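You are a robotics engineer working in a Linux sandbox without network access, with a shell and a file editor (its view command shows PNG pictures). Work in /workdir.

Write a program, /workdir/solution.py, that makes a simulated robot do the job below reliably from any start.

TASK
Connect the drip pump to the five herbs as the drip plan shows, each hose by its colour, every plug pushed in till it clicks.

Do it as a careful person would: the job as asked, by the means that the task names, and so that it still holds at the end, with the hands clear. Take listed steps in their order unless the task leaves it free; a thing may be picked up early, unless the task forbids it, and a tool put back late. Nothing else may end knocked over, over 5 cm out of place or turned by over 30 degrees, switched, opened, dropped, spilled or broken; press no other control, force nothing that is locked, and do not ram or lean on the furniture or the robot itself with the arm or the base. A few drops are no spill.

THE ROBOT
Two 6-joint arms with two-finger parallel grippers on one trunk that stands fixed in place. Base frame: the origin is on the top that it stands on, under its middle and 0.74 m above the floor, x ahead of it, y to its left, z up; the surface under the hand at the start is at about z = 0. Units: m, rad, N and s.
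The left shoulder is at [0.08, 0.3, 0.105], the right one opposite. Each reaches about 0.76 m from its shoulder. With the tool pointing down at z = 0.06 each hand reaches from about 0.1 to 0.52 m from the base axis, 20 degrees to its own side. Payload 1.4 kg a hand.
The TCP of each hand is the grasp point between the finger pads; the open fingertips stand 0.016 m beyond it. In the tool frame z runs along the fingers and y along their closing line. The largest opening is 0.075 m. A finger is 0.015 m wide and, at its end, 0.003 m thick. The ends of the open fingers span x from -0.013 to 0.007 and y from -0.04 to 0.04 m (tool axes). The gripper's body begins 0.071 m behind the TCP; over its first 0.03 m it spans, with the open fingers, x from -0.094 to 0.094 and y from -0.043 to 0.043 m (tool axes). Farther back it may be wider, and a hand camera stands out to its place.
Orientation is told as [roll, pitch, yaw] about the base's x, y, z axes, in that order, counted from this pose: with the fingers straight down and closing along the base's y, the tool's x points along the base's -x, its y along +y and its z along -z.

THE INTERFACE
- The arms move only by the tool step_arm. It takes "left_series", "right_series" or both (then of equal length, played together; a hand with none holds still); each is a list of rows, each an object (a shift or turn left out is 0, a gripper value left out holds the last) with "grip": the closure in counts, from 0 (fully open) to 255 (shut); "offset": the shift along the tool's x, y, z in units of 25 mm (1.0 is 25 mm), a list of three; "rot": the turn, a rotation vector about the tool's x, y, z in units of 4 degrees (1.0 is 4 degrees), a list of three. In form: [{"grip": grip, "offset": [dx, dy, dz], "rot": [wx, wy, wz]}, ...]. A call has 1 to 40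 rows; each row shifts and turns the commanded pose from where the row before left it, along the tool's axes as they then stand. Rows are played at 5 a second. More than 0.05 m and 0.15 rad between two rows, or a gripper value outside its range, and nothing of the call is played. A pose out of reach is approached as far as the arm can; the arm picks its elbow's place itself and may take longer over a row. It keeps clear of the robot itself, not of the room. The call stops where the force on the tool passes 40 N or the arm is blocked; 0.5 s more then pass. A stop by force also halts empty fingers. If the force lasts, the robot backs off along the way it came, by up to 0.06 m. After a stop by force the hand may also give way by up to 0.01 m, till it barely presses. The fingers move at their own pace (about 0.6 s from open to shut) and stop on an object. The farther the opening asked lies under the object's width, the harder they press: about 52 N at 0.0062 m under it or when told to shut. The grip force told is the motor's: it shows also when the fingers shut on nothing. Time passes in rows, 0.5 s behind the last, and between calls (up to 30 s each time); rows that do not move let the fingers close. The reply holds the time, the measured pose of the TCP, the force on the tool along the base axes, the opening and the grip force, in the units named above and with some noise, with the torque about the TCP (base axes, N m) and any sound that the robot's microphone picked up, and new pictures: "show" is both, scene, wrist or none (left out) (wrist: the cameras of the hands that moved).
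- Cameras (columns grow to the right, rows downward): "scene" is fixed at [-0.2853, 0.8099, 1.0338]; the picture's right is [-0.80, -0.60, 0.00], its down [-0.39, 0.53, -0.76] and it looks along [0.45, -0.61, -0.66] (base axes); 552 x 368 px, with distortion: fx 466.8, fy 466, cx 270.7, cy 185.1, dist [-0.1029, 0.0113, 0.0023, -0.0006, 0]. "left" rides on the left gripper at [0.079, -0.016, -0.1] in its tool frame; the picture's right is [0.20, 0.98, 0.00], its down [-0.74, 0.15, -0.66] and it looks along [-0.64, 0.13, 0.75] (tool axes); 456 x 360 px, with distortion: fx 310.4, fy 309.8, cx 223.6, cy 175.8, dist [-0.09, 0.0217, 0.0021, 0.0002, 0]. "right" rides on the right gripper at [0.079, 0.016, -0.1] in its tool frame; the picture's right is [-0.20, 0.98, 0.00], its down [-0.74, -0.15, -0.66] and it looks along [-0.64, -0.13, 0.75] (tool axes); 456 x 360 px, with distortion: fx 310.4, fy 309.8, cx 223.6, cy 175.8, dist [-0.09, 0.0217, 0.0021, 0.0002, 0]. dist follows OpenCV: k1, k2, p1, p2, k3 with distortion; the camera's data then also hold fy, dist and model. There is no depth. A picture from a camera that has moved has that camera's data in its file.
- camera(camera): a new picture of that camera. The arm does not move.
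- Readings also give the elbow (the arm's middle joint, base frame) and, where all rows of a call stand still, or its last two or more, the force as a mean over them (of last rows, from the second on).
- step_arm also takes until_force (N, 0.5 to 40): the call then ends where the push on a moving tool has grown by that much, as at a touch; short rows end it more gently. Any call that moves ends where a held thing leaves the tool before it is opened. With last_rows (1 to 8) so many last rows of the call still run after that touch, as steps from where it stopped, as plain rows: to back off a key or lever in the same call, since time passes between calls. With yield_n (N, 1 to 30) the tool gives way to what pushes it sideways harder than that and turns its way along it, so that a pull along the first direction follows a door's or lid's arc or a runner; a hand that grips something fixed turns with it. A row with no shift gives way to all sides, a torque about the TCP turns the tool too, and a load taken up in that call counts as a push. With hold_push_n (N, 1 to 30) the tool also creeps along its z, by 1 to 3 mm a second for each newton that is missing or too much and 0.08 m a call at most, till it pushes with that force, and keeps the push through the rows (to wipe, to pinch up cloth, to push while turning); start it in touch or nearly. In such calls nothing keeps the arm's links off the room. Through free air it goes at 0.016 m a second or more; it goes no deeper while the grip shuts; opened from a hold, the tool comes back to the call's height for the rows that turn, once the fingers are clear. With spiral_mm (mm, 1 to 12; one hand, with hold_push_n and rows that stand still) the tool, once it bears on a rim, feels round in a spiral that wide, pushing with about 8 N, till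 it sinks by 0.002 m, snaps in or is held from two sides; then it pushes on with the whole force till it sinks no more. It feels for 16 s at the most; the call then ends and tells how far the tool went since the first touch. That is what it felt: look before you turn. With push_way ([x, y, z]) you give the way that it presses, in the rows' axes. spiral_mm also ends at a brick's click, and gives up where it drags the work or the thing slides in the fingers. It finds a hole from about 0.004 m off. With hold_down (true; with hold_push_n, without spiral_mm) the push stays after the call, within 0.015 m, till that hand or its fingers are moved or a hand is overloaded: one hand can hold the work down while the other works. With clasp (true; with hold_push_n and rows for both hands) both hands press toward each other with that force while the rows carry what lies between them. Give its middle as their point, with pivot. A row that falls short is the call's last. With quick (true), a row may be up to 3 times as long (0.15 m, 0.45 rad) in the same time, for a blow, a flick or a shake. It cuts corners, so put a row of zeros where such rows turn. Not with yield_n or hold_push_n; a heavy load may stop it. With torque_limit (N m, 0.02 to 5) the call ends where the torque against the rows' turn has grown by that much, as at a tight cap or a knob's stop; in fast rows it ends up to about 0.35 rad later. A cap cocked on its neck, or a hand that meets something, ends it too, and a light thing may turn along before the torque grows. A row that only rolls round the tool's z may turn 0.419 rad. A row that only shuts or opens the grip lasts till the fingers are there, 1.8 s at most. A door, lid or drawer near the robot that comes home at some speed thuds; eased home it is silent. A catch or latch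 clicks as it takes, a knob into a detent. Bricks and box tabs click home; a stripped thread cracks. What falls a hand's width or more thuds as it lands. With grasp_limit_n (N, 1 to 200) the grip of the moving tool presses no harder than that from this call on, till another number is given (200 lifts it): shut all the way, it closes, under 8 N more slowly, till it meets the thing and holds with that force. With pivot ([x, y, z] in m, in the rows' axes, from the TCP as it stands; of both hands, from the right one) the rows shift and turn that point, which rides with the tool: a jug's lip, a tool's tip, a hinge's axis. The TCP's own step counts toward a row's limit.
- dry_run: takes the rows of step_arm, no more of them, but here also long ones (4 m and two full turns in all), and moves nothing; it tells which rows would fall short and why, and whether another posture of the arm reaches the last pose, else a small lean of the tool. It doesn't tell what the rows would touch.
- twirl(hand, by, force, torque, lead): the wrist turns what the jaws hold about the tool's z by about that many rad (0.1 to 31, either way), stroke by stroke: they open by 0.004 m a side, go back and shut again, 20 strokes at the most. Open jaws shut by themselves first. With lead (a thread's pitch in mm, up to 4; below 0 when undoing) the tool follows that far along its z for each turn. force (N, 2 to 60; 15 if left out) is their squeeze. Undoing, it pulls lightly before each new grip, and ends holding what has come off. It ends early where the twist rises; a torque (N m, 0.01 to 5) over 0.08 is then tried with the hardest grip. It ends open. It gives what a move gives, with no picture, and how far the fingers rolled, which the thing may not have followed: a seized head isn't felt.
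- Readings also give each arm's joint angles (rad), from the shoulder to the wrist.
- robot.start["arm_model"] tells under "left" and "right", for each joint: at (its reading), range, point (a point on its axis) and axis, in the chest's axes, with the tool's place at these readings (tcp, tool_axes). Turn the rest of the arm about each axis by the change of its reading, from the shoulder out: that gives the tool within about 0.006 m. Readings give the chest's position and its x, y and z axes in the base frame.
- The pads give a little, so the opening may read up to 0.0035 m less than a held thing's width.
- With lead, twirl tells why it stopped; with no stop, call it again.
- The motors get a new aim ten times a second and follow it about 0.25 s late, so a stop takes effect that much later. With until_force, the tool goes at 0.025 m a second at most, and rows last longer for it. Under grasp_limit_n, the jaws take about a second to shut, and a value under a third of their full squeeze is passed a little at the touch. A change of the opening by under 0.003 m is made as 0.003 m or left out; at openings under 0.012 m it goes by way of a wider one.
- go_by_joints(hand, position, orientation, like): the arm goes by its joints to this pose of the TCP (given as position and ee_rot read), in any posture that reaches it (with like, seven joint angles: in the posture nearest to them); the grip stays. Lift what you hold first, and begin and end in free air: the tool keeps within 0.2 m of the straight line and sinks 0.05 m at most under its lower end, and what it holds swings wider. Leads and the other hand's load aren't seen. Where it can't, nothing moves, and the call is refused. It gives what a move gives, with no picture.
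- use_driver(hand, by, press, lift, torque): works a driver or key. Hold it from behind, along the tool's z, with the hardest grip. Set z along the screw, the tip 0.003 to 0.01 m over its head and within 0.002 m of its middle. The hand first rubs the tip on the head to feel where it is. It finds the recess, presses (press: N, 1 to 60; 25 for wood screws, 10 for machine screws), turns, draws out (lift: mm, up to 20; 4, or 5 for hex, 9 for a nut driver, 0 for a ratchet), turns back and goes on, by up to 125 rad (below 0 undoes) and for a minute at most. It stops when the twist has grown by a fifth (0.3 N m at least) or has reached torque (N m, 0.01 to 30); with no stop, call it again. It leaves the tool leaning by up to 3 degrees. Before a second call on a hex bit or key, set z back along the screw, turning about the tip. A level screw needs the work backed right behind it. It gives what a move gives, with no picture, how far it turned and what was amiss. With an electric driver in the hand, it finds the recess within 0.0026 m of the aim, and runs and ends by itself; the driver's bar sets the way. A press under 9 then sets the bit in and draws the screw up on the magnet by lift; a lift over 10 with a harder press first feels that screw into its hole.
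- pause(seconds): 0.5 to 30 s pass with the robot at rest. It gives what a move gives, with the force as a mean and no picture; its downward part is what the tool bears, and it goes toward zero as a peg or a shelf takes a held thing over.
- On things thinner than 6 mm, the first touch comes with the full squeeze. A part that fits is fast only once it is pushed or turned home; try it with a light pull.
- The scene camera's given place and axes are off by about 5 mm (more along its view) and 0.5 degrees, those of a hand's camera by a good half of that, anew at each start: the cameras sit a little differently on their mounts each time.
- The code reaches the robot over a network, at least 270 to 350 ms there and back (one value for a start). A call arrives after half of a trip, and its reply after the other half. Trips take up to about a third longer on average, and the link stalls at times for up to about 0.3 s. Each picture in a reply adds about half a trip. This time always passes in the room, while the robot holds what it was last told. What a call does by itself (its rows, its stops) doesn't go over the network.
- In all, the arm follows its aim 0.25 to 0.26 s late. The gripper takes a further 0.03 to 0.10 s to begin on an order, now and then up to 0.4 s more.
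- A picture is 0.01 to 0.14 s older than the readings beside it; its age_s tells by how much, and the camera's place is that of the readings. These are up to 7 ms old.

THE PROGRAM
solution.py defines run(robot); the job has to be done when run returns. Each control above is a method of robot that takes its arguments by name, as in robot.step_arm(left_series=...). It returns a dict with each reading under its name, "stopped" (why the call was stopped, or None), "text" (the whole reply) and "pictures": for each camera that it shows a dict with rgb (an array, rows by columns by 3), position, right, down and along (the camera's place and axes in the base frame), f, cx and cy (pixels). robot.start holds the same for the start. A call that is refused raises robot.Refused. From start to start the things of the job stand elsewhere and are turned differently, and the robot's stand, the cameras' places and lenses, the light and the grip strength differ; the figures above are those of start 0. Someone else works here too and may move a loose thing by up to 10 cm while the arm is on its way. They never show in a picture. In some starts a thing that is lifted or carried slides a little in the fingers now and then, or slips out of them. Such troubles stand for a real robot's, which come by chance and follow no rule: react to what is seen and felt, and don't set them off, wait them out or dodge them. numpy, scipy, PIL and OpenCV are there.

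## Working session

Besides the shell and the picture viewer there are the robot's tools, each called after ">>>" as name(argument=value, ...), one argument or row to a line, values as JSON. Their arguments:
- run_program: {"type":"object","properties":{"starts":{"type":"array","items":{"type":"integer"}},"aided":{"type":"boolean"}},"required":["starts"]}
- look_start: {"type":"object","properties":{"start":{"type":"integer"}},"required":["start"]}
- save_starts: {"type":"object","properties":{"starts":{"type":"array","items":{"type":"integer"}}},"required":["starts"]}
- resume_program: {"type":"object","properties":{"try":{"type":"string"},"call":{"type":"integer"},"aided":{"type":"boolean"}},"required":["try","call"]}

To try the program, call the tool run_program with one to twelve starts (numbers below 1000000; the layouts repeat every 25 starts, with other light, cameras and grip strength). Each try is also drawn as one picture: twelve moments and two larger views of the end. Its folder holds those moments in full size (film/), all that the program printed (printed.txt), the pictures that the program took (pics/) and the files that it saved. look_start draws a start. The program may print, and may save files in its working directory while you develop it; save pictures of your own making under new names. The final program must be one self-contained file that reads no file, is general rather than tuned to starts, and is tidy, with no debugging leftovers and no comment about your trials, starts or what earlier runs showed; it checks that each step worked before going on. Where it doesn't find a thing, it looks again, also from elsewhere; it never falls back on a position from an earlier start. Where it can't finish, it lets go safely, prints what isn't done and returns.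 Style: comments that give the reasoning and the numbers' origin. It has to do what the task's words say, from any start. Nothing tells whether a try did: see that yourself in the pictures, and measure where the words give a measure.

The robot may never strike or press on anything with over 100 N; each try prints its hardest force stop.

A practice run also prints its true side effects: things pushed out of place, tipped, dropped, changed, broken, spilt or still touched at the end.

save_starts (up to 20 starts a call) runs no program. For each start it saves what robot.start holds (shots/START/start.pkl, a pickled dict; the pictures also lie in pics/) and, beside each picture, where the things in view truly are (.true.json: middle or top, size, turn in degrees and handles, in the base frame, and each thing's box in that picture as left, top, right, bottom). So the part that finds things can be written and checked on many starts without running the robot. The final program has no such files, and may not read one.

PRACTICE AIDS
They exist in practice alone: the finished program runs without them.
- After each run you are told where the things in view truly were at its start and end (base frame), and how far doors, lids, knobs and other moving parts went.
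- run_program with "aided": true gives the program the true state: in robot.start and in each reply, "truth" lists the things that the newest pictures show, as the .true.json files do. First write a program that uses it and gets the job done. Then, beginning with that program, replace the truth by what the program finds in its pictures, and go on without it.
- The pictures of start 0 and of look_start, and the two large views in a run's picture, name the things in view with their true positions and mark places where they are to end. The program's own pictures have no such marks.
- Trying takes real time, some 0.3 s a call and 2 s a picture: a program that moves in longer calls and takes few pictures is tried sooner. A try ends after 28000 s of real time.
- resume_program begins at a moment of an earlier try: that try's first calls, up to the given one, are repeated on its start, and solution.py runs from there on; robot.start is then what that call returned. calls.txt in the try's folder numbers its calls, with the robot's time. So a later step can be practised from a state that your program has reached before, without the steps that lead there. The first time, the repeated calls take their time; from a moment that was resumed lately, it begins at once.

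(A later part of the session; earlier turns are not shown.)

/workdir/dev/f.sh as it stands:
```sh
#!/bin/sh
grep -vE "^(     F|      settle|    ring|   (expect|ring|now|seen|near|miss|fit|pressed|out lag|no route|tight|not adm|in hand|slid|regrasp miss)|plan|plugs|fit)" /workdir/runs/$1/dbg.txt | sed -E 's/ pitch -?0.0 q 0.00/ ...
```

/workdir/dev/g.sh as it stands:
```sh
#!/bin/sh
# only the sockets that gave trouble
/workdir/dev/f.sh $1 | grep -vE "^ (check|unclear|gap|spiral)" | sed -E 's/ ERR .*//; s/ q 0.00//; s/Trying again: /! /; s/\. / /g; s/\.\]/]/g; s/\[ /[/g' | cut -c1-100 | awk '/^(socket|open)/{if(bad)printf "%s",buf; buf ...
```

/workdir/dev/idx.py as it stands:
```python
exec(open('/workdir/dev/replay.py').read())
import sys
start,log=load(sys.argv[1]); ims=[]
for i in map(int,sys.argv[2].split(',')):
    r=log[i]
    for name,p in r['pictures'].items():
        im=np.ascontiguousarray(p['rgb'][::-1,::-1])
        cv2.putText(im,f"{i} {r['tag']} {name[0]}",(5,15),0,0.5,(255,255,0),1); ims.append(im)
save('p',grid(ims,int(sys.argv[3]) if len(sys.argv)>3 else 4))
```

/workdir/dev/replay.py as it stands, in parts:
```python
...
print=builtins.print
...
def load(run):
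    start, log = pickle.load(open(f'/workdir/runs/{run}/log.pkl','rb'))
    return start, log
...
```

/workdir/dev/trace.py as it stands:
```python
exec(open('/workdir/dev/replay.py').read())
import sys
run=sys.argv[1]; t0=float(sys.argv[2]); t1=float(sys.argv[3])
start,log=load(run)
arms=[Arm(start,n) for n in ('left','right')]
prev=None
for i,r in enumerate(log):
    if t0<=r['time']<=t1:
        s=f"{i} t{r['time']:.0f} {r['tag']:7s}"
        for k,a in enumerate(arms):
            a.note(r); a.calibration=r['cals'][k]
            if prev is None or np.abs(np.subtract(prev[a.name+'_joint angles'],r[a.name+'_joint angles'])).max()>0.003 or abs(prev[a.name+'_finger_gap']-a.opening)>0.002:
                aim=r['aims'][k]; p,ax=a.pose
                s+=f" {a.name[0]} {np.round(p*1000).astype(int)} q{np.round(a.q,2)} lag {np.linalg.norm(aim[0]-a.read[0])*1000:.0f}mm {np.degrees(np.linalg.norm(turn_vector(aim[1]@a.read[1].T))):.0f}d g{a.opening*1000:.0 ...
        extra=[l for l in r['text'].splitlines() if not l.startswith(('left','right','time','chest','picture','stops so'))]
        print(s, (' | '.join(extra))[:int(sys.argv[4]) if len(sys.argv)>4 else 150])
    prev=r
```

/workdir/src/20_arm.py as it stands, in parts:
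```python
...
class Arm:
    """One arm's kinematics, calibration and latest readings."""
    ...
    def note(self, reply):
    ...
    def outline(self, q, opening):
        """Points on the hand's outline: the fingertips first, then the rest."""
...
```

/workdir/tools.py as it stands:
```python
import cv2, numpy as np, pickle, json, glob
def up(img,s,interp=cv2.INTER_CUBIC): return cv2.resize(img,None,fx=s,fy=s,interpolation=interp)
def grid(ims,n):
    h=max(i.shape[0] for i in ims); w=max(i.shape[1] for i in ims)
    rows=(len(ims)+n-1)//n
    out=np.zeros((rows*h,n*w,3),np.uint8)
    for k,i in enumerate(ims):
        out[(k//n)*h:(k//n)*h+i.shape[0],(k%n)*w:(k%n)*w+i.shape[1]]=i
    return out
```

```bash
cd /workdir && python3 dev/trace.py 031_start119 120 156 100 | cut -c1-200; python3 dev/idx.py 031_start119 31,33,36 3
```

```text
30 t120 plan    r [197 -81 380] q[ 1.38 -0.28  1.22  1.41  2.31  0.61] lag 4mm 1d g0 F[ 1 -2 -5] 
31 t127 find    r [154 194 108] q[ 1.32  0.53  1.28  0.74  1.28 -0.39] lag 6mm 1d g75 F[-3 -8 -2] 
32 t130 find    r [169  98 105] q[ 1.22  0.19  1.77  0.62  1.24 -0.45] lag 4mm 1d g75 F[1 6 2] 
33 t137 find    r [ 199 -536  187] q[-1.06 -0.18  1.77  1.13  1.48 -0.1 ] lag 5mm 2d g75 F[-2  2 -2] 
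34 t144 hover   l [159 247  71] q[ 0.35 -0.48  2.42  1.31  1.2  -1.2 ] lag 2mm 1d g23 F[-1  0  2] r [ 199 -537  187] q[-1.06 -0.18  1.77  1.13  1.49 -0.09] lag 4mm 1d g75 F[-2  4 -3] 
35 t147 hose    l [154 247  36] q[ 0.35 -0.48  2.56  1.13  1.19 -1.15] lag 1mm 1d g23 F[0 0 3] 
36 t147 hose    
37 t149 down    l [154 248  30] q[ 0.34 -0.47  2.58  1.11  1.19 -1.16] lag 2mm 1d g23 F[2 0 1] 
38 t151 down    l [153 248  27] q[ 0.33 -0.46  2.59  1.1   1.19 -1.17] lag 5mm 1d g23 F[ 2  0 16] 
39 t153 down    l [152 248  27] q[ 0.34 -0.47  2.59  1.1   1.19 -1.16] lag 11mm 1d g23 F[ 1  0 14] stopped in row 4 (left hand): the force on the tool passed its limit at 46 N (the readings are from 
40 t154 down    l [152 248  27] q[ 0.34 -0.47  2.59  1.1   1.19 -1.16] lag 1mm 0d g23 F[ 1 -1  7] 
```

View /workdir/tmp/p.png

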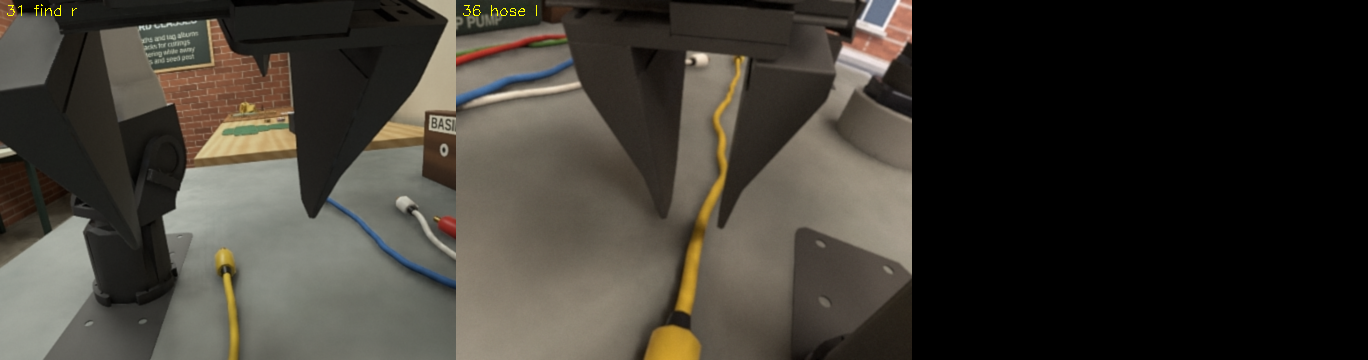

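```bash
cd /workdir && python3 - <<'EOF'
import pickle, numpy as np
start, log = pickle.load(open('runs/031_start119/log.pkl','rb'))
for i in (35,37,38,39,40,49,50,51,62,63,64):
    r=log[i]; print(i, r['tag'], r['left_position'], r['left_ee_rot'], r['left_ft_force'], r['left_ft_torque'], r['left_joint angles'])
print(np.array(start['arm_model']['left']['range']))
print(np.round(np.degrees(log[39]['cals'][0][:6]),2), log[39]['cals'][0][6:9])
exec(open('dev/replay.py').read())
a=Arm(start,'left'); a.calibration=log[38]['cals'][0]; a.note(log[38]); print(np.round(a.outline(a.q,0.023)*1000))
EOF
```

```text
35 hose [0.1517, 0.2412, 0.0307] [-0.228, -0.314, -1.449] [-0.3, 0.2, 3.0] [0.08, -0.01, -0.05] [0.346, -0.478, 0.0, 2.559, 1.133, 1.192, -1.154]
37 down [0.1509, 0.2423, 0.0247] [-0.23, -0.314, -1.45] [1.9, -0.3, 0.8] [0.11, 0.04, 0.05] [0.342, -0.471, 0.0, 2.581, 1.108, 1.19, -1.159]
38 down [0.1491, 0.243, 0.0213] [-0.243, -0.314, -1.447] [1.6, -0.5, 16.2] [0.12, -0.15, 0.04] [0.333, -0.463, 0.0, 2.594, 1.101, 1.187, -1.168]
39 down [0.1484, 0.2429, 0.0212] [-0.241, -0.309, -1.445] [1.4, 0.5, 14.5] [0.11, -0.27, -0.02] [0.342, -0.466, 0.0, 2.595, 1.1, 1.192, -1.157]
40 down [0.1489, 0.2427, 0.0219] [-0.237, -0.309, -1.445] [0.6, -0.7, 6.6] [0.06, -0.2, -0.03] [0.342, -0.469, 0.0, 2.592, 1.101, 1.192, -1.157]
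49 down [0.1514, 0.2432, 0.025] [-0.231, -0.319, -1.45] [1.7, 1.0, 0.4] [0.08, 0.01, -0.04] [0.326, -0.475, 0.0, 2.581, 1.114, 1.187, -1.176]
50 down [0.1486, 0.2436, 0.0207] [-0.234, -0.305, -1.452] [3.7, 2.2, 19.0] [0.03, -0.25, -0.05] [0.346, -0.469, 0.0, 2.597, 1.096, 1.197, -1.159]
51 down [0.1488, 0.2438, 0.0209] [-0.234, -0.306, -1.446] [2.0, -1.0, 14.8] [0.14, -0.3, -0.06] [0.34, -0.471, 0.0, 2.597, 1.098, 1.196, -1.155]
62 down [0.1529, 0.2338, 0.0254] [-0.22, -0.319, -1.471] [0.6, 2.2, 1.8] [0.06, -0.04, -0.03] [0.394, -0.468, 0.0, 2.574, 1.084, 1.189, -1.122]
63 down [0.1506, 0.2351, 0.021] [-0.232, -0.318, -1.459] [1.6, -0.6, 15.4] [0.18, -0.2, -0.03] [0.386, -0.459, 0.0, 2.59, 1.073, 1.183, -1.124]
64 down [0.1501, 0.235, 0.0208] [-0.236, -0.318, -1.461] [1.7, 0.1, 13.3] [0.11, -0.27, -0.05] [0.387, -0.457, 0.0, 2.59, 1.073, 1.183, -1.122]
[[-2.58309  3.01942]
 [-1.53589  2.05949]
 [ 0.       0.     ]
 [ 0.03491  3.05433]
 [-1.53589  1.53589]
 [ 0.03491  3.10669]
 [-2.05949  2.05949]]
[ 0.68  1.06  0.96 -1.88  2.55  3.56] [ 0.00020772 -0.00115337  0.01244219]
[[163. 252.   7.]
 [135. 249.  13.]
 [165. 240.  10.]
 [137. 237.  16.]
 [177. 229.  37.]
 [139. 225.  46.]
 [190. 211.  59.]
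 [141. 206.  70.]
 [178. 263.  39.]
 [133. 258.  49.]
 [204. 276.  72.]
 [121. 267.  91.]
 [209. 287. 100.]
 [126. 278. 118.]
 [219. 183.  97.]
 [136. 175. 115.]
 [227. 190. 135.]
 [144. 182. 154.]
 [228. 232. 218.]
 [170. 226. 231.]
 [125. 367.  95.]
 [150. 369.  90.]
 [130. 374. 121.]
 [155. 377. 115.]
 [308. 221. 187.]
 [278. 251. 187.]
 [278. 221. 217.]
 [248. 221. 187.]
 [278. 191. 187.]
 [278. 221. 157.]]
```

```bash
cd /workdir && cat > tmp/cals.py <<'EOF'
import pickle, glob, sys, numpy as np
np.set_printoptions(linewidth=200, suppress=True)
rows=[]
for d in sorted(sum((glob.glob('runs/%s_*'%n) for n in sys.argv[1:]),[])):
    try: start, log = pickle.load(open(d+'/log.pkl','rb'))
    except Exception as e: continue
    r=log[40]
    print(d[5:], *[ "%s %s |"%(np.round(np.degrees(c[:6]),1), np.round(c[6:9]*1000)) for c in r['cals']], np.round(np.array(r['panel'])*1000))
    rows.append(r['cals'])
rows=np.array(rows)
print(np.round(np.degrees(rows[:,:,:6].mean(0)),2), np.round(np.degrees(rows[:,:,:6].std(0)),2)); print(np.round(rows[:,:,6:12].mean(0)*1000,1), np.round(rows[:,:,6:12].std(0)*1000,1))
EOF
python3 tmp/cals.py 031 030; cat src/40_calib.py
```

```text
030_start75 [-0.4  1.   0.2  1.7 -2.6  4.2] [3. 3. 5.] | [-0.3  1.  -0.6  2.4  0.9 -0.2] [-3. -3.  2.] | [419.  -5.  -5.]
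030_start77 [ 0.1  0.6  0.6 -0.4  0.4  0.2] [4. 0. 7.] | [ 0.2  0.8  0.3 -2.   0.4  1.4] [-4. -0.  8.] | [428.   1.   2.]
030_start79 [ 0.3  1.3  1.  -0.6 -0.1  1.4] [ 1.  3. 12.] | [ 0.3  0.8 -1.   0.8  0.2  1.5] [-2. -3.  1.] | [424. -50.   2.]
030_start81 [ 0.2  0.5  0.5 -1.5  0.8 -0.7] [ 2. -0.  8.] | [ 0.2  0.6 -0.3 -1.9 -0.6 -4.4] [-2.  1.  4.] | [433.   2.   4.]
030_start82 [0.3 0.4 0.3 0.  2.4 3.1] [-1. -2.  5.] | [ 0.2  1.7 -0.3  0.9  0.2 -4.2] [ 1.  2. 10.] | [425.   1.   6.]
030_start83 [-0.5  1.2  0.2 -0.  -2.7  1.5] [14.  1.  8.] | [-0.1 -0.4  0.1 -5.   0.9 -0.9] [-15.  -1.   4.] | [435.  -5.  -8.]
030_start86 [ 0.1  0.8 -0.1 -1.1 -1.9 -0.8] [-2. -1.  6.] | [ 0.   0.5  0.2  0.7  1.9 -2. ] [2. 1. 6.] | [425.  43.  -8.]
030_start89 [-0.2  0.6 -0.   2.  -0.  -1.2] [1. 0. 3.] | [-0.2  1.3 -0.8  2.2 -1.2 -1.3] [-1. -0.  3.] | [418.   2.   2.]
030_start90 [ 0.9  0.7  0.1 -4.8  1.8 -1.2] [-12.  -1.   7.] | [ 0.4  0.4 -0.1  1.8  1.   0.5] [12.  1.  3.] | [ 431. -100.   -1.]
030_start94 [ 0.7  0.9  0.5 -1.3  2.4  3.3] [ 0. -1. 10.] | [ 0.7  0.9 -0.4 -0.5  2.4  1.6] [-0.  1.  6.] | [428. 100.  -1.]
030_start96 [-0.3 -0.3  0.5  2.   0.5 -0.1] [13.  2.  0.] | [ 0.1  0.4  1.2 -6.4 -2.7  1.7] [-13.  -2.  12.] | [431. -93.  11.]
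030_start98 [ 0.1  0.7  0.2 -1.4  0.6 -1.1] [-3.  3.  7.] | [ 0.   1.5 -0.3 -0.1 -1.6  2.7] [ 2. -3.  8.] | [428.   4.   6.]
031_start100 [-0.2  1.   0.1  1.8 -2.6  3.9] [2. 3. 5.] | [-0.2  0.7 -0.4  2.2  0.8 -0.2] [-2. -3.  2.] | [418.  -6.  -8.]
031_start102 [-0.   0.6  0.2 -0.2  0.3  0. ] [3. 0. 6.] | [ 0.1  0.9  0.2 -1.4  0.4  1.3] [-4. -0.  8.] | [428.   1.   3.]
031_start104 [ 0.2  1.1  1.2 -0.5 -0.1  1.4] [ 1.  3. 12.] | [ 0.3  0.7 -0.5  0.7  0.2  1.6] [-1. -3.  4.] | [423. -50.   4.]
031_start106 [ 0.1  0.4  0.5 -1.6  0.8 -0.7] [ 2. -1.  7.] | [ 0.2  0.5  0.4 -2.6 -0.8 -4.3] [-2.  1.  7.] | [432.   2.   2.]
031_start107 [0.4 0.3 0.1 0.5 2.4 3.2] [-1. -1.  3.] | [ 0.4  1.6 -0.2  0.3  0.1 -4. ] [1. 1. 9.] | [424.   1.   7.]
031_start108 [-0.3  1.1 -0.   0.1 -2.6  2. ] [14.  1.  7.] | [ 0.1 -0.5  0.5 -5.5  0.8 -0.9] [-14.  -1.   4.] | [435.  -5.  -9.]
031_start111 [-0.   0.6  0.4 -1.5 -2.  -1. ] [-2. -2.  8.] | [-0.1  0.6  0.5  0.4  1.9 -1.9] [2. 2. 8.] | [425.  44.  -5.]
031_start114 [ 0.   0.5  0.3  1.3 -0.1 -1. ] [2. 1. 4.] | [ 0.1  1.1 -0.2  1.3 -1.2 -1.3] [-2. -1.  4.] | [418.   2.   1.]
031_start119 [ 0.7  1.1  1.  -1.9  2.5  3.6] [ 0. -1. 12.] | [ 0.7  1.2 -0.3 -0.6  2.6  1.7] [-0.  1.  8.] | [429. 101.   0.]
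031_start121 [-0.5 -0.2  0.1  2.6  0.7 -0.1] [13.  2. -2.] | [-0.1  0.5  0.4 -5.6 -2.5  1.8] [-13.  -2.   9.] | [432. -94.   9.]
031_start123 [ 0.2  0.7 -0.6 -0.7  0.6 -1.2] [-3.  4.  2.] | [ 0.   1.3 -0.1 -0.4 -1.5  2.9] [ 3. -3.  8.] | [428.   4.   4.]
031_start139 [-0.1  0.4  0.4  1.3  0.  -1.2] [1. 1. 4.] | [-0.1  1.2 -0.1  1.3 -1.2 -1.2] [-1. -1.  6.] | [418.   2.   3.]
[[ 0.07  0.66  0.32 -0.18  0.07  0.73]
 [ 0.13  0.8  -0.07 -0.7   0.07 -0.33]] [[0.37 0.39 0.37 1.63 1.65 1.88]
 [0.25 0.53 0.47 2.55 1.41 2.23]]
[[ 2.1  0.7  6.1  0.3  2.5  2.2]
 [-2.3 -0.7  6.  -0.1 -1.3  1.5]] [[5.9 1.7 3.4 3.1 2.  3.2]
 [6.  1.7 2.7 2.9 2.3 3. ]]
# ---------------------------------------------------------------------------- calibration

class Adjustment:
    """Fits the arms' calibrations and the panel's place to the plugs and sockets seen in many
    views. The plugs fix the table's plane, the sockets' spacing fixes the scale, and the open
    fingertips tie each camera to its hand."""

    def __init__(self, arms, views, panel):
        self.arms, self.views, self.panel = arms, views, panel
        self.rings = [find_rings(view) for view in views]
        self.tips = [find_fingertips(view) if view.opening > 0.07 else None for view in views]
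        self.ring_marks = [(np.zeros(0, int), np.zeros((0, 2))) for _ in views]
        self.plug_marks = [[] for _ in views]
        self.plugs = []
        seen = [(i, plug) for i, view in enumerate(views) for colour in COLOURS
                for plug in find_plugs(view, colour, Panel(panel.middle[0] + 0.05, 0, 0))
                if plug.whole and plug.barrel > 0.7 and plug.range < 0.55]
        # Uncalibrated views agree within 0.12 m, and a hose's two ends lie far wider apart.
        for i, plug in sorted(seen, key=lambda item: item[1].range):
            same = [k for k, other in enumerate(self.plugs) if other.colour == plug.colour
                    and np.linalg.norm(other.place - plug.place) < 0.12]
            if not same:
                self.plugs.append(plug)
            self.plug_marks[i].append((same[0] if same else len(self.plugs) - 1, plug.pixel))

    def match_rings(self):
        """Place the row of sockets by vote, then name each ring seen."""
        hits = [view.hit(rings, SOCKET_Z * UP) for view, rings in zip(self.views, self.rings) if len(rings)]
        if sum(map(len, hits)) < 12:
            raise Trouble("too few sockets were seen")
        x = np.median(np.vstack(hits)[:, 0])
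        best = None
        for yaw in np.radians(np.arange(-12, 12.1, 1.5)):
            panel = Panel(x, 0, yaw)
            points = np.vstack([view.hit(rings, panel.middle, panel.inward)
                                for view, rings in zip(self.views, self.rings) if len(rings)])
            along = (points[np.abs(points[:, 2] - SOCKET_Z) < 0.02] - panel.middle) @ panel.left
            for shift in np.arange(-0.2, 0.2, 0.003):
                off = np.abs(along[:, None] - shift - SOCKETS).min(axis=1)
                votes = np.maximum(1 - off / 0.015, 0).sum()
                if best is None or votes > best[0]:
                    best = (votes, Panel(*(panel.middle + shift * panel.left)[:2], yaw))
        self.panel = best[1]
        self.name_rings(0.018)

    def name_rings(self, tolerance):
        sockets = self.panel.socket(slice(None))
        for i, (view, rings) in enumerate(zip(self.views, self.rings)):
            if len(rings):
                points = view.hit(rings, self.panel.middle, self.panel.inward)
                off = np.linalg.norm(points[:, None] - sockets, axis=2)
                near = off.min(axis=1) < tolerance
                self.ring_marks[i] = (off.argmin(axis=1)[near], rings[near])

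    def fit(self, *losses):
        """Returns the median error in pixels of each arm's views."""
        size = len(Arm.PRIOR)
        count = size * len(self.arms)
        prior = np.r_[np.tile(Arm.PRIOR, len(self.arms)), self.panel.middle[:2],
                      self.panel.yaw, np.ravel([[*plug.place[:2], BARREL_R] for plug in self.plugs])]
        # A plug may lie on another hose, so its height is only nearly known.
        spread = np.r_[np.tile(Arm.SPREAD, len(self.arms)), 0.1, 0.1, 0.1,
                       np.tile([0.2, 0.2, 0.0006], len(self.plugs))]
        values = prior.copy()
        values[:count] = np.concatenate([arm.calibration for arm in self.arms])
        posed = {}

        def errors(values):
            sockets = Panel(*values[count:count + 3]).socket(slice(None))
            plugs = values[count + 3:].reshape(-1, 3)
            result = []
            for view, marks, (names, rings), tips in zip(self.views, self.plug_marks, self.ring_marks,
                                                         self.tips):
                calibration = values[size * self.arms.index(view.arm):][:size]
                if posed.get(view) != calibration.tobytes():
                    posed[view] = calibration.tobytes()
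                    view.calibrate(calibration)
                points = [sockets[names]] + [plugs[k] for k, _ in marks]
                pixels = [rings] + [pixel for _, pixel in marks]
                if tips is not None:
                    points.append(view.tool[0] + FINGERTIPS @ view.tool[1].T)
                    pixels.append(tips)
                result.append((view.project(np.vstack(points)) - np.vstack(pixels)).ravel())
            return result

        # Marks are good to half a pixel; the robust loss drops a plug that was moved meanwhile.
        for loss in losses:
            values = least_squares(lambda v: np.r_[np.concatenate(errors(v)) / 0.5, (v - prior) / spread],
                                   values, x_scale=np.minimum(spread, 0.01), loss=loss, f_scale=2.5,
                                   max_nfev=15, ftol=1e-4).x
        for k, arm in enumerate(self.arms):
            arm.calibration = values[size * k:size * (k + 1)]
        self.panel = Panel(*values[count:count + 3])
        for plug, place in zip(self.plugs, values[count + 3:].reshape(-1, 3)):
            plug.place = place
        left = errors(values)
        return [np.median(np.abs(np.concatenate([e for e, view in zip(left, self.views) if view.arm is arm])))
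                for arm in self.arms]

    def run(self):
        self.fit("linear", "soft_l1", "cauchy")
        self.match_rings()
        self.fit("soft_l1", "cauchy")
        self.name_rings(0.005)
        return self.fit("cauchy")
```

```bash
cd /workdir && for s in 100 102 106 107 108 111 114 121 123 139 104; do echo "== $s"; dev/g.sh 031_start$s; done | cut -c1-90; echo "== 119"; dev/g.sh 031_start119 | tail -n +11 | cut -c1-90
```

```text
== 100
open 0 blue t 129
 found blue [385 -377 8] yaw -90 match 0.90 0.61 0.49 moved 2
 tug right blue [380 -125 3] yaw -76 tilt 15.0 roll 12
 found blue [333 -297 8] yaw -67 match 0.91 0.49 0.67 moved 14
socket 4 green t 630
 found green [290 65 8] yaw 62 match 0.56 0.77 0.60 moved 60
 take right tilt 41.0 roll 0 onward None t 638
! the fingers did not close on the green plug alone.
 found green [326 71 8] yaw 65 match 0.88 0.69 0.71 moved 36
 located green [325 71 8] yaw 66 pitch 1.9 [0.86 0.9 0.83]
 take right tilt 22.0 roll 0 onward green [270 15 8] yaw 60 t 674
! the green plug sits badly in the fingers.
Letting go where the hand is: the right arm fell short of its goal.
 found green [414 -38 8] yaw 92 match 0.57 0.00 1.00 moved 79
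 located green [378 -27 51] yaw 24 pitch 9.7 [0.49 0.89 0.84]
 take left tilt 50.7 roll 12 onward green [270 -90 8] yaw -15 t 761
== 102
open 0 blue t 128
 found blue [420 -107 8] yaw -82 match 0.94 0.52 0.57 moved 1
 tug right blue [400 36 3] yaw 82 tilt 15.0 roll -12
 found blue [251 -54 8] yaw -86 match 0.90 0.54 0.52 moved 93
socket 3 white t 280
 found white [341 -153 8] yaw -69 match 0.87 0.35 0.61 moved 44
 take left tilt 41.0 roll 0 onward None t 285
! something keeps the fingers off the white hose.
 found white [344 -151 8] yaw -69 match 0.88 0.61 0.46 moved 3
 located white [342 -151 9] yaw -68 pitch -2.4 [0.86 0.89 0.8 ]
 take left tilt 22.0 roll 0 onward white [345 -135 8] yaw -75 t 329
! something keeps the fingers off the white hose.
 found white [344 -151 8] yaw -69 match 0.88 0.52 0.44 moved 0
 located white [342 -151 10] yaw -68 pitch -2.1 [0.86 0.89 0.8 ]
 tug right white [329 -101 3] yaw 105 tilt 15.0 roll 0
 found white [198 -102 8] yaw -79 match 0.89 0.53 0.46 moved 39
 located white [193 -103 15] yaw -76 pitch -4.7 [0.83 0.81 0.74]
 take left tilt 17.3 roll 0 onward white [225 -105 8] yaw -75 t 427
! the white plug sits badly in the fingers.
 found white [309 -111 8] yaw -47 match 0.81 0.34 0.68 moved 75
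 located white [308 -108 11] yaw -46 pitch -4.6 [0.82 0.85 0.76]
 take left tilt 22.0 roll 0 onward white [330 -90 8] yaw -45 t 490
== 106
open 9 green t 124
 found green [419 -142 8] yaw -69 match 0.90 0.66 0.59 moved 1
 tug right green [363 -4 3] yaw 112 tilt 15.0 roll 0
 found green [221 -93 8] yaw -73 match 0.91 0.69 0.53 moved 93
socket 6 red t 163
 found red [368 198 8] yaw 99 match 0.90 0.65 0.53 moved 2
 take left tilt 22.0 roll -12 rev hand over red [270 360 8] yaw 120 t 178
 found red [270 358 8] yaw 119 match 0.90 0.62 0.61 moved 2
 take left tilt 7.3 roll 0 onward red [240 420 8] yaw 90 t 216
! the red plug sits badly in the fingers.
 found red [286 353 8] yaw 78 match 0.89 0.58 0.53 moved 102
 located red [285 351 8] yaw 61 pitch -24.5 [0.91 0.88 0.37]
 take left tilt 0.0 roll 0 onward red [270 375 8] yaw 60 t 295
socket 5 blue t 435
 found blue [281 177 8] yaw 86 match 0.70 0.60 0.40 moved 6
 take left tilt 7.3 roll 12 onward blue [255 225 8] yaw 30 t 438
! the blue plug does not lie where it can be taken like this.
 found blue [282 175 8] yaw 85 match 0.70 0.66 0.43 moved 2
 located blue [280 177 11] yaw 51 pitch -56.8 [0.76 0.62 0.58]
 take left tilt 0.0 roll 0 onward blue [240 255 8] yaw 45 t 460
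! the blue plug is not where it was seen.
 found blue [283 177 8] yaw 86 match 0.70 0.66 0.40 moved 2
 located blue [279 178 13] yaw 51 pitch -56.9 [0.76 0.64 0.57]
 tug left blue [279 56 3] yaw -99 tilt 15.0 roll 0
 tug left blue [274 28 3] yaw -100 tilt 15.0 roll 0
 found blue [231 116 8] yaw 72 match 0.92 0.65 0.65 moved 17
 located blue [228 117 11] yaw 68 pitch -6.0 [0.88 0.89 0.89]
 take left tilt 22.0 roll 0 rev hand over blue [255 375 8] yaw 105 t 548
 found blue [247 376 8] yaw 98 match 0.89 0.56 0.61 moved 8
 located blue [246 373 9] yaw 98 pitch -2.5 [0.85 0.85 0.83]
 take left tilt 41.0 roll 0 onward None t 597
== 107
open 6 red t 132
 found red [410 178 8] yaw 83 match 0.93 0.55 0.56 moved 1
 tug left red [384 -108 3] yaw -103 tilt 15.0 roll 12
 tug left red [376 -145 3] yaw -97 tilt 15.0 roll 12
 found red [360 94 8] yaw 53 match 0.90 0.60 0.46 moved 10
open 0 blue t 186
 found blue [409 -169 8] yaw -74 match 0.92 0.66 0.55 moved 1
 tug right blue [384 -94 3] yaw 109 tilt 15.0 roll -12
 found blue [184 -119 8] yaw -109 match 0.90 0.54 0.48 moved 103
socket 3 white t 960
 found white [282 -124 8] yaw -51 match 0.61 0.65 0.40 moved 112
 take left tilt 41.0 roll 0 onward None t 1007
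! the white plug does not click.
! the white plug has dropped out of its socket.
 found white [206 -172 8] yaw -95 match 0.88 0.62 0.59 moved 211
 located white [203 -169 14] yaw -93 pitch -4.0 [0.86 0.8 0.81]
 take left tilt 41.0 roll 0 onward None t 1225
== 108
open 2 red t 122
 found red [410 -231 8] yaw -90 match 0.91 0.54 0.46 moved 3
 tug right red [405 117 3] yaw 87 tilt 15.0 roll -12
! something keeps the fingers off the red hose.
 found red [409 -231 8] yaw -90 match 0.90 0.59 0.43 moved 1
 tug left red [405 104 3] yaw -82 tilt 15.0 roll 12
! the red hose cannot be reached.
 found red [410 -232 8] yaw -90 match 0.91 0.60 0.50 moved 1
 tug right red [406 121 3] yaw 85 tilt 15.0 roll -12
socket 4 green t 937
 found green [204 79 8] yaw 99 match 0.87 0.62 0.67 moved 71
 take right tilt 41.0 roll 0 onward None t 944
! the green plug sits badly in the fingers.
 found green [255 37 8] yaw 72 match 0.56 0.38 0.62 moved 144
 located green [254 37 10] yaw 71 pitch -2.2 [0.56 0.54 0.5 ]
 take right tilt 22.0 roll 0 onward green [195 60 8] yaw 75 t 999
! something holds the right hand back.
 found green [314 4 8] yaw 51 match 0.53 0.45 0.24 moved 58
 located green [313 4 10] yaw 49 pitch -2.2 [0.51 0.87 0.84]
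 take right tilt 41.0 roll 0 onward None t 1066
== 111
socket 4 green t 397
 found green [309 109 8] yaw 48 match 0.54 0.36 0.85 moved 113
 take right tilt 41.0 roll 0 onward None t 404
! the fingers did not close on the green plug alone.
 found green [312 140 8] yaw 77 match 0.88 0.69 0.66 moved 31
 located green [312 139 9] yaw 77 pitch 1.0 [0.86 0.81 0.89]
 take right tilt 22.0 roll 0 onward green [345 135 8] yaw 75 t 458
socket 3 white t 807
 found white [217 -118 8] yaw -82 match 0.80 0.38 0.42 moved 89
 take left tilt 41.0 roll 0 onward None t 811
! the white plug sits badly in the fingers.
 found white [285 -98 8] yaw -60 match 0.82 0.44 0.61 moved 115
 located white [283 -94 12] yaw -59 pitch -4.5 [0.82 0.83 0.81]
 take left tilt 22.0 roll 0 onward white [315 -90 8] yaw -60 t 889
socket 8 yellow t 976
 found yellow [141 -279 8] yaw -95 match 0.90 0.37 0.38 moved 1
 tug left yellow [141 -203 3] yaw -84 tilt 15.0 roll -12
 found yellow [175 -215 8] yaw -98 match 0.93 0.52 0.56 moved 16
 take left tilt 41.0 roll 0 onward None t 1056
== 114
open 2 red t 117
 not found; hose ends at [402 -76 3] 73
 tug right red [372 -29 3] yaw 109 tilt 15.0 roll -12
 found red [250 -151 8] yaw -64 match 0.89 0.50 0.63 moved 148
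socket 1 yellow t 984
 found yellow [106 133 8] yaw 111 match 0.91 0.55 0.49 moved 29
 take right tilt 41.0 roll 0 onward None t 990
 crept back
All five hoses are connected as the plan shows.
== 121
open 6 red t 126
 found red [418 51 8] yaw 70 match 0.91 0.57 0.53 moved 3
 tug left red [349 -115 3] yaw -112 tilt 15.0 roll 0
 found red [272 -14 8] yaw 54 match 0.90 0.74 0.54 moved 50
open 4 green t 173
 found green [407 104 8] yaw 89 match 0.90 0.69 0.50 moved 1
! the green hose cannot be reached.
 found green [406 106 8] yaw 89 match 0.89 0.58 0.42 moved 3
 tug left green [402 -141 3] yaw -85 tilt 15.0 roll 12
! the green hose cannot be reached.
 found green [407 105 8] yaw 89 match 0.90 0.72 0.59 moved 1
 tug right green [403 51 3] yaw 82 tilt 15.0 roll -12
! the green hose cannot be reached.
open 9 green t 307
 found green [410 -356 8] yaw -90 match 0.89 0.59 0.61 moved 3
 tug left green [402 -141 3] yaw -86 tilt 15.0 roll 12
! the green hose cannot be reached.
 found green [408 -357 8] yaw -90 match 0.89 0.62 0.57 moved 2
 tug left green [403 -148 3] yaw -81 tilt 15.0 roll 12
! the green hose cannot be reached.
 found green [408 -357 8] yaw -89 match 0.89 0.61 0.55 moved 1
 tug left green [403 -148 3] yaw -82 tilt 15.0 roll 12
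 tug left green [403 -143 3] yaw -85 tilt 15.0 roll 12
! the green hose cannot be reached.
== 123
open 5 blue t 125
 found blue [419 105 8] yaw 92 match 0.93 0.56 0.58 moved 2
 tug right blue [372 -302 3] yaw 66 tilt 15.0 roll -12
 found blue [394 4 8] yaw 72 match 0.88 0.41 0.48 moved 19
socket 6 red t 508
 not found; hose ends at [263 159 3] 139
 tug left red [283 226 3] yaw -104 tilt 15.0 roll 0
 tug left red [287 254 3] yaw -105 tilt 15.0 roll 0
 not found; hose ends at [264 204 3] 159
 tug left red [258 144 3] yaw -91 tilt 15.0 roll 0
 found red [387 430 8] yaw 55 match 0.87 0.42 0.40 moved 340
 take left tilt 22.0 roll -22 onward red [345 435 8] yaw 60 t 769
! the red plug sits badly in the fingers.
 found red [409 319 8] yaw -38 match 0.92 0.15 0.81 moved 81
 located red [404 316 10] yaw -10 pitch -14.0 [0.92 0.92 0.88]
 take left tilt 41.0 roll 22 onward red [345 315 8] yaw -45 t 849
! the red plug does not find its hole.
 found red [400 305 8] yaw -52 match 0.88 0.24 0.74 moved 58
 located red [395 302 10] yaw -10 pitch -18.8 [0.9 0.93 0.89]
 take left tilt 41.0 roll 0 onward red [240 405 8] yaw -15 t 1075
! the red plug does not find its hole.
 not found; hose ends at [274 372 3] 146
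 tug left red [264 319 3] yaw 54 tilt 15.0 roll 0
 found red [298 295 8] yaw -39 match 0.90 0.44 0.81 moved 83
 located red [296 285 13] yaw 3 pitch -21.9 [0.86 0.9 0.89]
 take left tilt 19.1 roll 0 onward red [255 210 8] yaw 30 t 1417
! the red plug sits badly in the fingers.
 found red [353 299 8] yaw 6 match 0.85 0.33 0.42 moved 16
 located red [352 297 10] yaw 11 pitch -12.1 [0.88 0.89 0.89]
 take left tilt 22.0 roll 0 onward red [345 330 8] yaw 0 t 1489
== 139
open 2 red t 117
 not found; hose ends at [402 -75 3] 78
 tug right red [371 -30 3] yaw 108 tilt 15.0 roll -12
 found red [292 -159 8] yaw -56 match 0.89 0.33 0.56 moved 158
== 104
socket 4 green t 525
 not found; hose ends at [284 37 3] 97
 tug left green [272 -22 3] yaw -97 tilt 15.0 roll 0
 found green [191 -17 8] yaw 87 match 0.91 0.75 0.34 moved 38
 take right tilt 41.0 roll 0 onward None t 649
== 119
socket 2 red t 474
 found red [273 -19 8] yaw -90 match 0.94 0.49 0.58 moved 70
 take left tilt 41.0 roll 0 onward None t 485
! the red plug sits badly in the fingers.
 found red [319 71 8] yaw -50 match 0.94 0.47 0.28 moved 32
 located red [315 74 17] yaw -52 pitch 6.4 [0.86 0.87 0.87]
 take left tilt 28.4 roll 0 onward red [300 60 8] yaw -75 t 570
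socket 0 blue t 873
 found blue [277 95 8] yaw -84 match 0.84 0.45 0.31 moved 66
 take left tilt 41.0 roll 0 onward None t 883
! the blue plug does not find its hole.
 found blue [330 149 8] yaw -53 match 0.88 0.32 0.35 moved 35
 located blue [329 150 10] yaw -52 pitch -9.0 [0.91 0.73 0.35]
 take left tilt 22.0 roll 0 onward blue [285 135 8] yaw -60 t 1094
! the blue plug does not find its hole.
 found blue [335 148 8] yaw -49 match 0.89 0.27 0.32 moved 33
 located blue [334 149 10] yaw -47 pitch -7.1 [0.91 0.84 0.91]
 take left tilt 41.0 roll 0 onward None t 1301
socket 1 yellow t 1492
 found yellow [127 241 8] yaw 109 match 0.89 0.46 0.56 moved 49
 take right tilt 41.0 roll 30 onward yellow [180 240 8] yaw 105 t 1506
 crept back
All five hoses are connected as the plan shows.
```

```bash
cd /workdir && awk '/^socket 0 blue/{p=1} /^socket [1-9]/{p=0} p' runs/031_start119/dbg.txt | grep -E "in hand|ring|spiral|slid|Trying|expect|take|     F" | sed -E 's/twist //; s/F \[[^]]*\]//; s/roll 0//; s/  +/ /g' | cut -c1-140
```

```text
 take left seat [-1.3 0. 16. ] tilt 41.0 skew 0.0 onward None t 883
 expect seat [-1.1 0. 15.4] tilt 42.2 skew 0.0 gap 0.0151
 in hand seat [ 2.5 0.7 12.2] tilt 42.4 skew -0.0 q 0.47 turned -3.4 q 0.50 ERR [ 1. 2. -0.] pitch -1.3
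 ring [ 0.1 0.8 -0.1] q 0.34
 spiral sank tip [ 2.4 -0.4 -0.4] [ 1.3 10. -2.1] [4.9 3.6 2.7]
 F 4 tip [-0.5 -6.3 -2. ] [-1.1 1.5 -1.7] [ 0.4 -0.6 0.7]
 F 10 tip [-0.8 -7.8 -1.3] [ 0.3 0.1 -0.3] [ 0.3 -0.6 0.8]
 F 16 tip [-1. -8.2 -1. ] [-0. 0. -0.2] [ 0.3 -0.6 0.9]
 F 16 rock tip [-0.7 -8.3 -0.1] [ 0.5 -1. 0.4] [ 0.1 -0.2 0.7]
 F 21 tip [-0.7 -8.3 -0.2] [0.2 0.1 0.3] [ 0. -0.3 0.6]
 F 21 rock tip [-0.9 -8.6 0.3] [ 0.6 -0.2 -0. ] [-0.2 -0.2 0.6]
 F 2 tip [-0.8 -8.7 0.8] [ 0.3 -0.4 0.5] [-0.4 -0.1 0.5]
 in hand seat [ 2.6 0.6 12.1] tilt 42.4 skew 0.0 q 0.50 turned -2.4 q 0.51 ERR [ 1. -0. -0.] pitch -1.4
 ring [ 0.7 -0.9 -0.5] q 0.42
 spiral None tip [-1.2 -4.2 -1. ] [-1.1 11.1 -3.6] [2.6 3.6 4.7]
 in hand seat [ 1.5 -0. 12.4] tilt 42.1 skew -0.7 q 0.49 turned -2.5 q 0.51 ERR [ 1. -1. 1.] pitch -0.7
 ring [-0.6 -1.7 -1. ] q 0.44
 spiral None tip [ 0.6 -4.7 -5. ] [ 3.1 11.2 -3.5] [1.4 1.4 3.5]
 in hand seat [ 2.8 0.2 11.3] tilt 42.4 skew -0.3 q 0.50 turned -1.9 q 0.52 ERR [-1. -1. 1.] pitch -1.4
 ring [-0.6 -1.4 -0.4] q 0.44
 spiral None tip [ -0.9 -4.4 -12.1] [ 1.3 10.6 -3.4] [ 1.7 0.2 -1. ]
 in hand seat [ 1.3 0. 12.6] tilt 42.2 skew -0.8 q 0.49 turned -3.3 q 0.50 ERR [ 2. -1. 1.] pitch -0.6
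 ring [-0.1 -2. -0.5] q 0.44
 spiral None tip [ 0.4 -4.4 -4.3] [ 1.6 10.2 -2.4] [1.5 1. 1.4]
Trying again: the blue plug does not find its hole.
 take left seat [-0.4 0. 15.8] tilt 22.0 skew 0.0 onward blue [285. 135. 8.] yaw -60 pitch 0.0 q 0.00 t 1094
 expect seat [ 4.6 0. 14.9] tilt 29.1 skew 0.0 gap 0.0151
 expect seat [-0.8 0. 14.4] tilt 42.0 skew 0.0 gap 0.0153
 in hand seat [ 2.1 1.3 10.5] tilt 42.1 skew -0.1 q 0.47 turned -1.0 q 0.48 ERR [ 5. 2. -0.] pitch 0.1
 ring [ 0.1 0.8 -0.4] q 0.49
 spiral None tip [ 3.7 -7.6 -13.1] [ 0.1 7.4 -0.8] [ 0.8 -3.7 -6.4]
 in hand seat [ 2.4 1.4 10.9] tilt 42.0 skew -0.0 q 0.47 turned -0.7 q 0.48 ERR [5. 0. 0.] pitch -0.1
 ring [ 0. -0.9 -0.4] q 0.53
 spiral None tip [ 3.6 -6.4 -9.3] [-1.8 7.1 -1. ] [ 0.7 -3.8 -5.4]
 in hand seat [ 2.6 1.5 11. ] tilt 42.0 skew 0.0 q 0.48 turned 0.1 q 0.49 ERR [5. 1. 0.] pitch -0.0
 ring [-0.1 -1.3 -0.7] q 0.48
 spiral None tip [ 2.6 -6.9 -9.4] [-1. 7.5 -1. ] [ 0.8 -3.1 -0.1]
 in hand seat [ 2.5 1.6 11.2] tilt 42.0 skew 0.1 q 0.48 turned -0.5 q 0.49 ERR [4. 1. 0.] pitch 0.1
 ring [ 0. -1.6 -0.3] q 0.50
 spiral None tip [ 3.5 -5.4 -12. ] [ 2.4 7.9 -1.7] [ 0.9 -2.9 -5.3]
 in hand seat [ 2.2 1.6 11.2] tilt 42.0 skew -0.0 q 0.48 turned -2.3 q 0.50 ERR [5. 1. 0.] pitch 0.0
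 ring [ 0. -1.3 -0.3] q 0.50
 spiral None tip [ 4.2 -5.3 -3.1] [-1.4 7.9 -1. ] [ 0.9 -1.9 -0.7]
Trying again: the blue plug does not find its hole.
 take left seat [-1.3 0. 16. ] tilt 41.0 skew 0.0 onward None t 1301
 expect seat [-0.1 0. 16. ] tilt 45.3 skew 0.0 gap 0.0159
 slid? q 0.41 -> 0.42 [2.6 1. 1.2]
 in hand seat [ 1.8 0.7 12.2] tilt 45.3 skew -0.1 q 0.41 turned 0.4 q 0.41 ERR [1. 0. 1.] pitch -0.5
 ring [-0.2 -0.4 -0.3] q 0.76
 spiral None tip [ -0.5 2.5 -13.7] [ 2.2 13.3 -2.4] [ 2.2 -1.4 -5.3]
 slid? q 0.42 -> 0.45 [-8.1 -0.4 2.4]
 in hand seat [ 2.1 0.8 12.2] tilt 45.3 skew -0.2 q 0.42 turned -2.6 q 0.43 ERR [-0. -3. 1.] pitch -1.0
 ring [-0.2 -2.8 -0.6] q 0.76
 spiral sank tip [ 8.2 3.2 -0.1] [ 2.5 4.8 -0.6] [5. 0. 1.4]
 F 4 tip [8.1 3.3 0.1] [ 0.4 0.5 -0.5] [-0.2 -0.2 0.2]
 F 10 tip [7.8 2.4 0.1] [ 0.2 0.3 -0.5] [-0.2 -0.3 0.4]
 F 16 tip [8. 2.5 0.6] [ 0.1 0.3 -0.4] [-0.3 -0.4 0.6]
 F 16 rock tip [9.1 2.7 1.2] [ 0. -0.4 -0.1] [-0.3 -0.3 0.6]
 F 21 tip [9. 2.5 1.5] [-0. -0. -0.1] [-0.3 -0.3 0.6]
 F 21 rock tip [11. 2.7 1.6] [ 0. -0.5 0.2] heard: snap [-0.3 -0.1 0.6]
 F 2 tip [11.2 3.1 1. ] [ 0. -0.2 0.2] heard: snap [-0.3 -0. 0.5]
```

```bash
cd /workdir && cat > tmp/lows.py <<'EOF'
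import sys, pickle
run,t0,t1=sys.argv[1],float(sys.argv[2]),float(sys.argv[3])
start, log = pickle.load(open('runs/%s/log.pkl'%run,'rb'))
print(",".join(str(i) for i,r in enumerate(log) if t0<r['time']<t1 and r['tag'] in sys.argv[4].split(',') and r.get('pictures')))
EOF
python3 tmp/lows.py 031_start119 880 1400 low; python3 tmp/lows.py 031_start123 760 1560 low;  python3 tmp/lows.py 031_start107 1000 1300 low,regrasp,check
```

```text
339,355,364,373,382,416,425,434,443,452,483,493
265,294,301,308,315,323,358,367,375,382,389,461,490
378,395,410,418,433,435,459
```

```bash
cd /workdir && python3 dev/idx.py 031_start119 339,416,483 3 && cp tmp/p.png tmp/a.png && python3 dev/idx.py 031_start123 294,358,490 3 && cp tmp/p.png tmp/b.png && python3 dev/idx.py 031_start107 378,395,418 3 && python3 -c "
import cv2,numpy as np
cv2.imwrite('tmp/p.png',np.vstack([cv2.imread('tmp/%s.png'%n) for n in 'abp']))"
```

```text
(no output)
```

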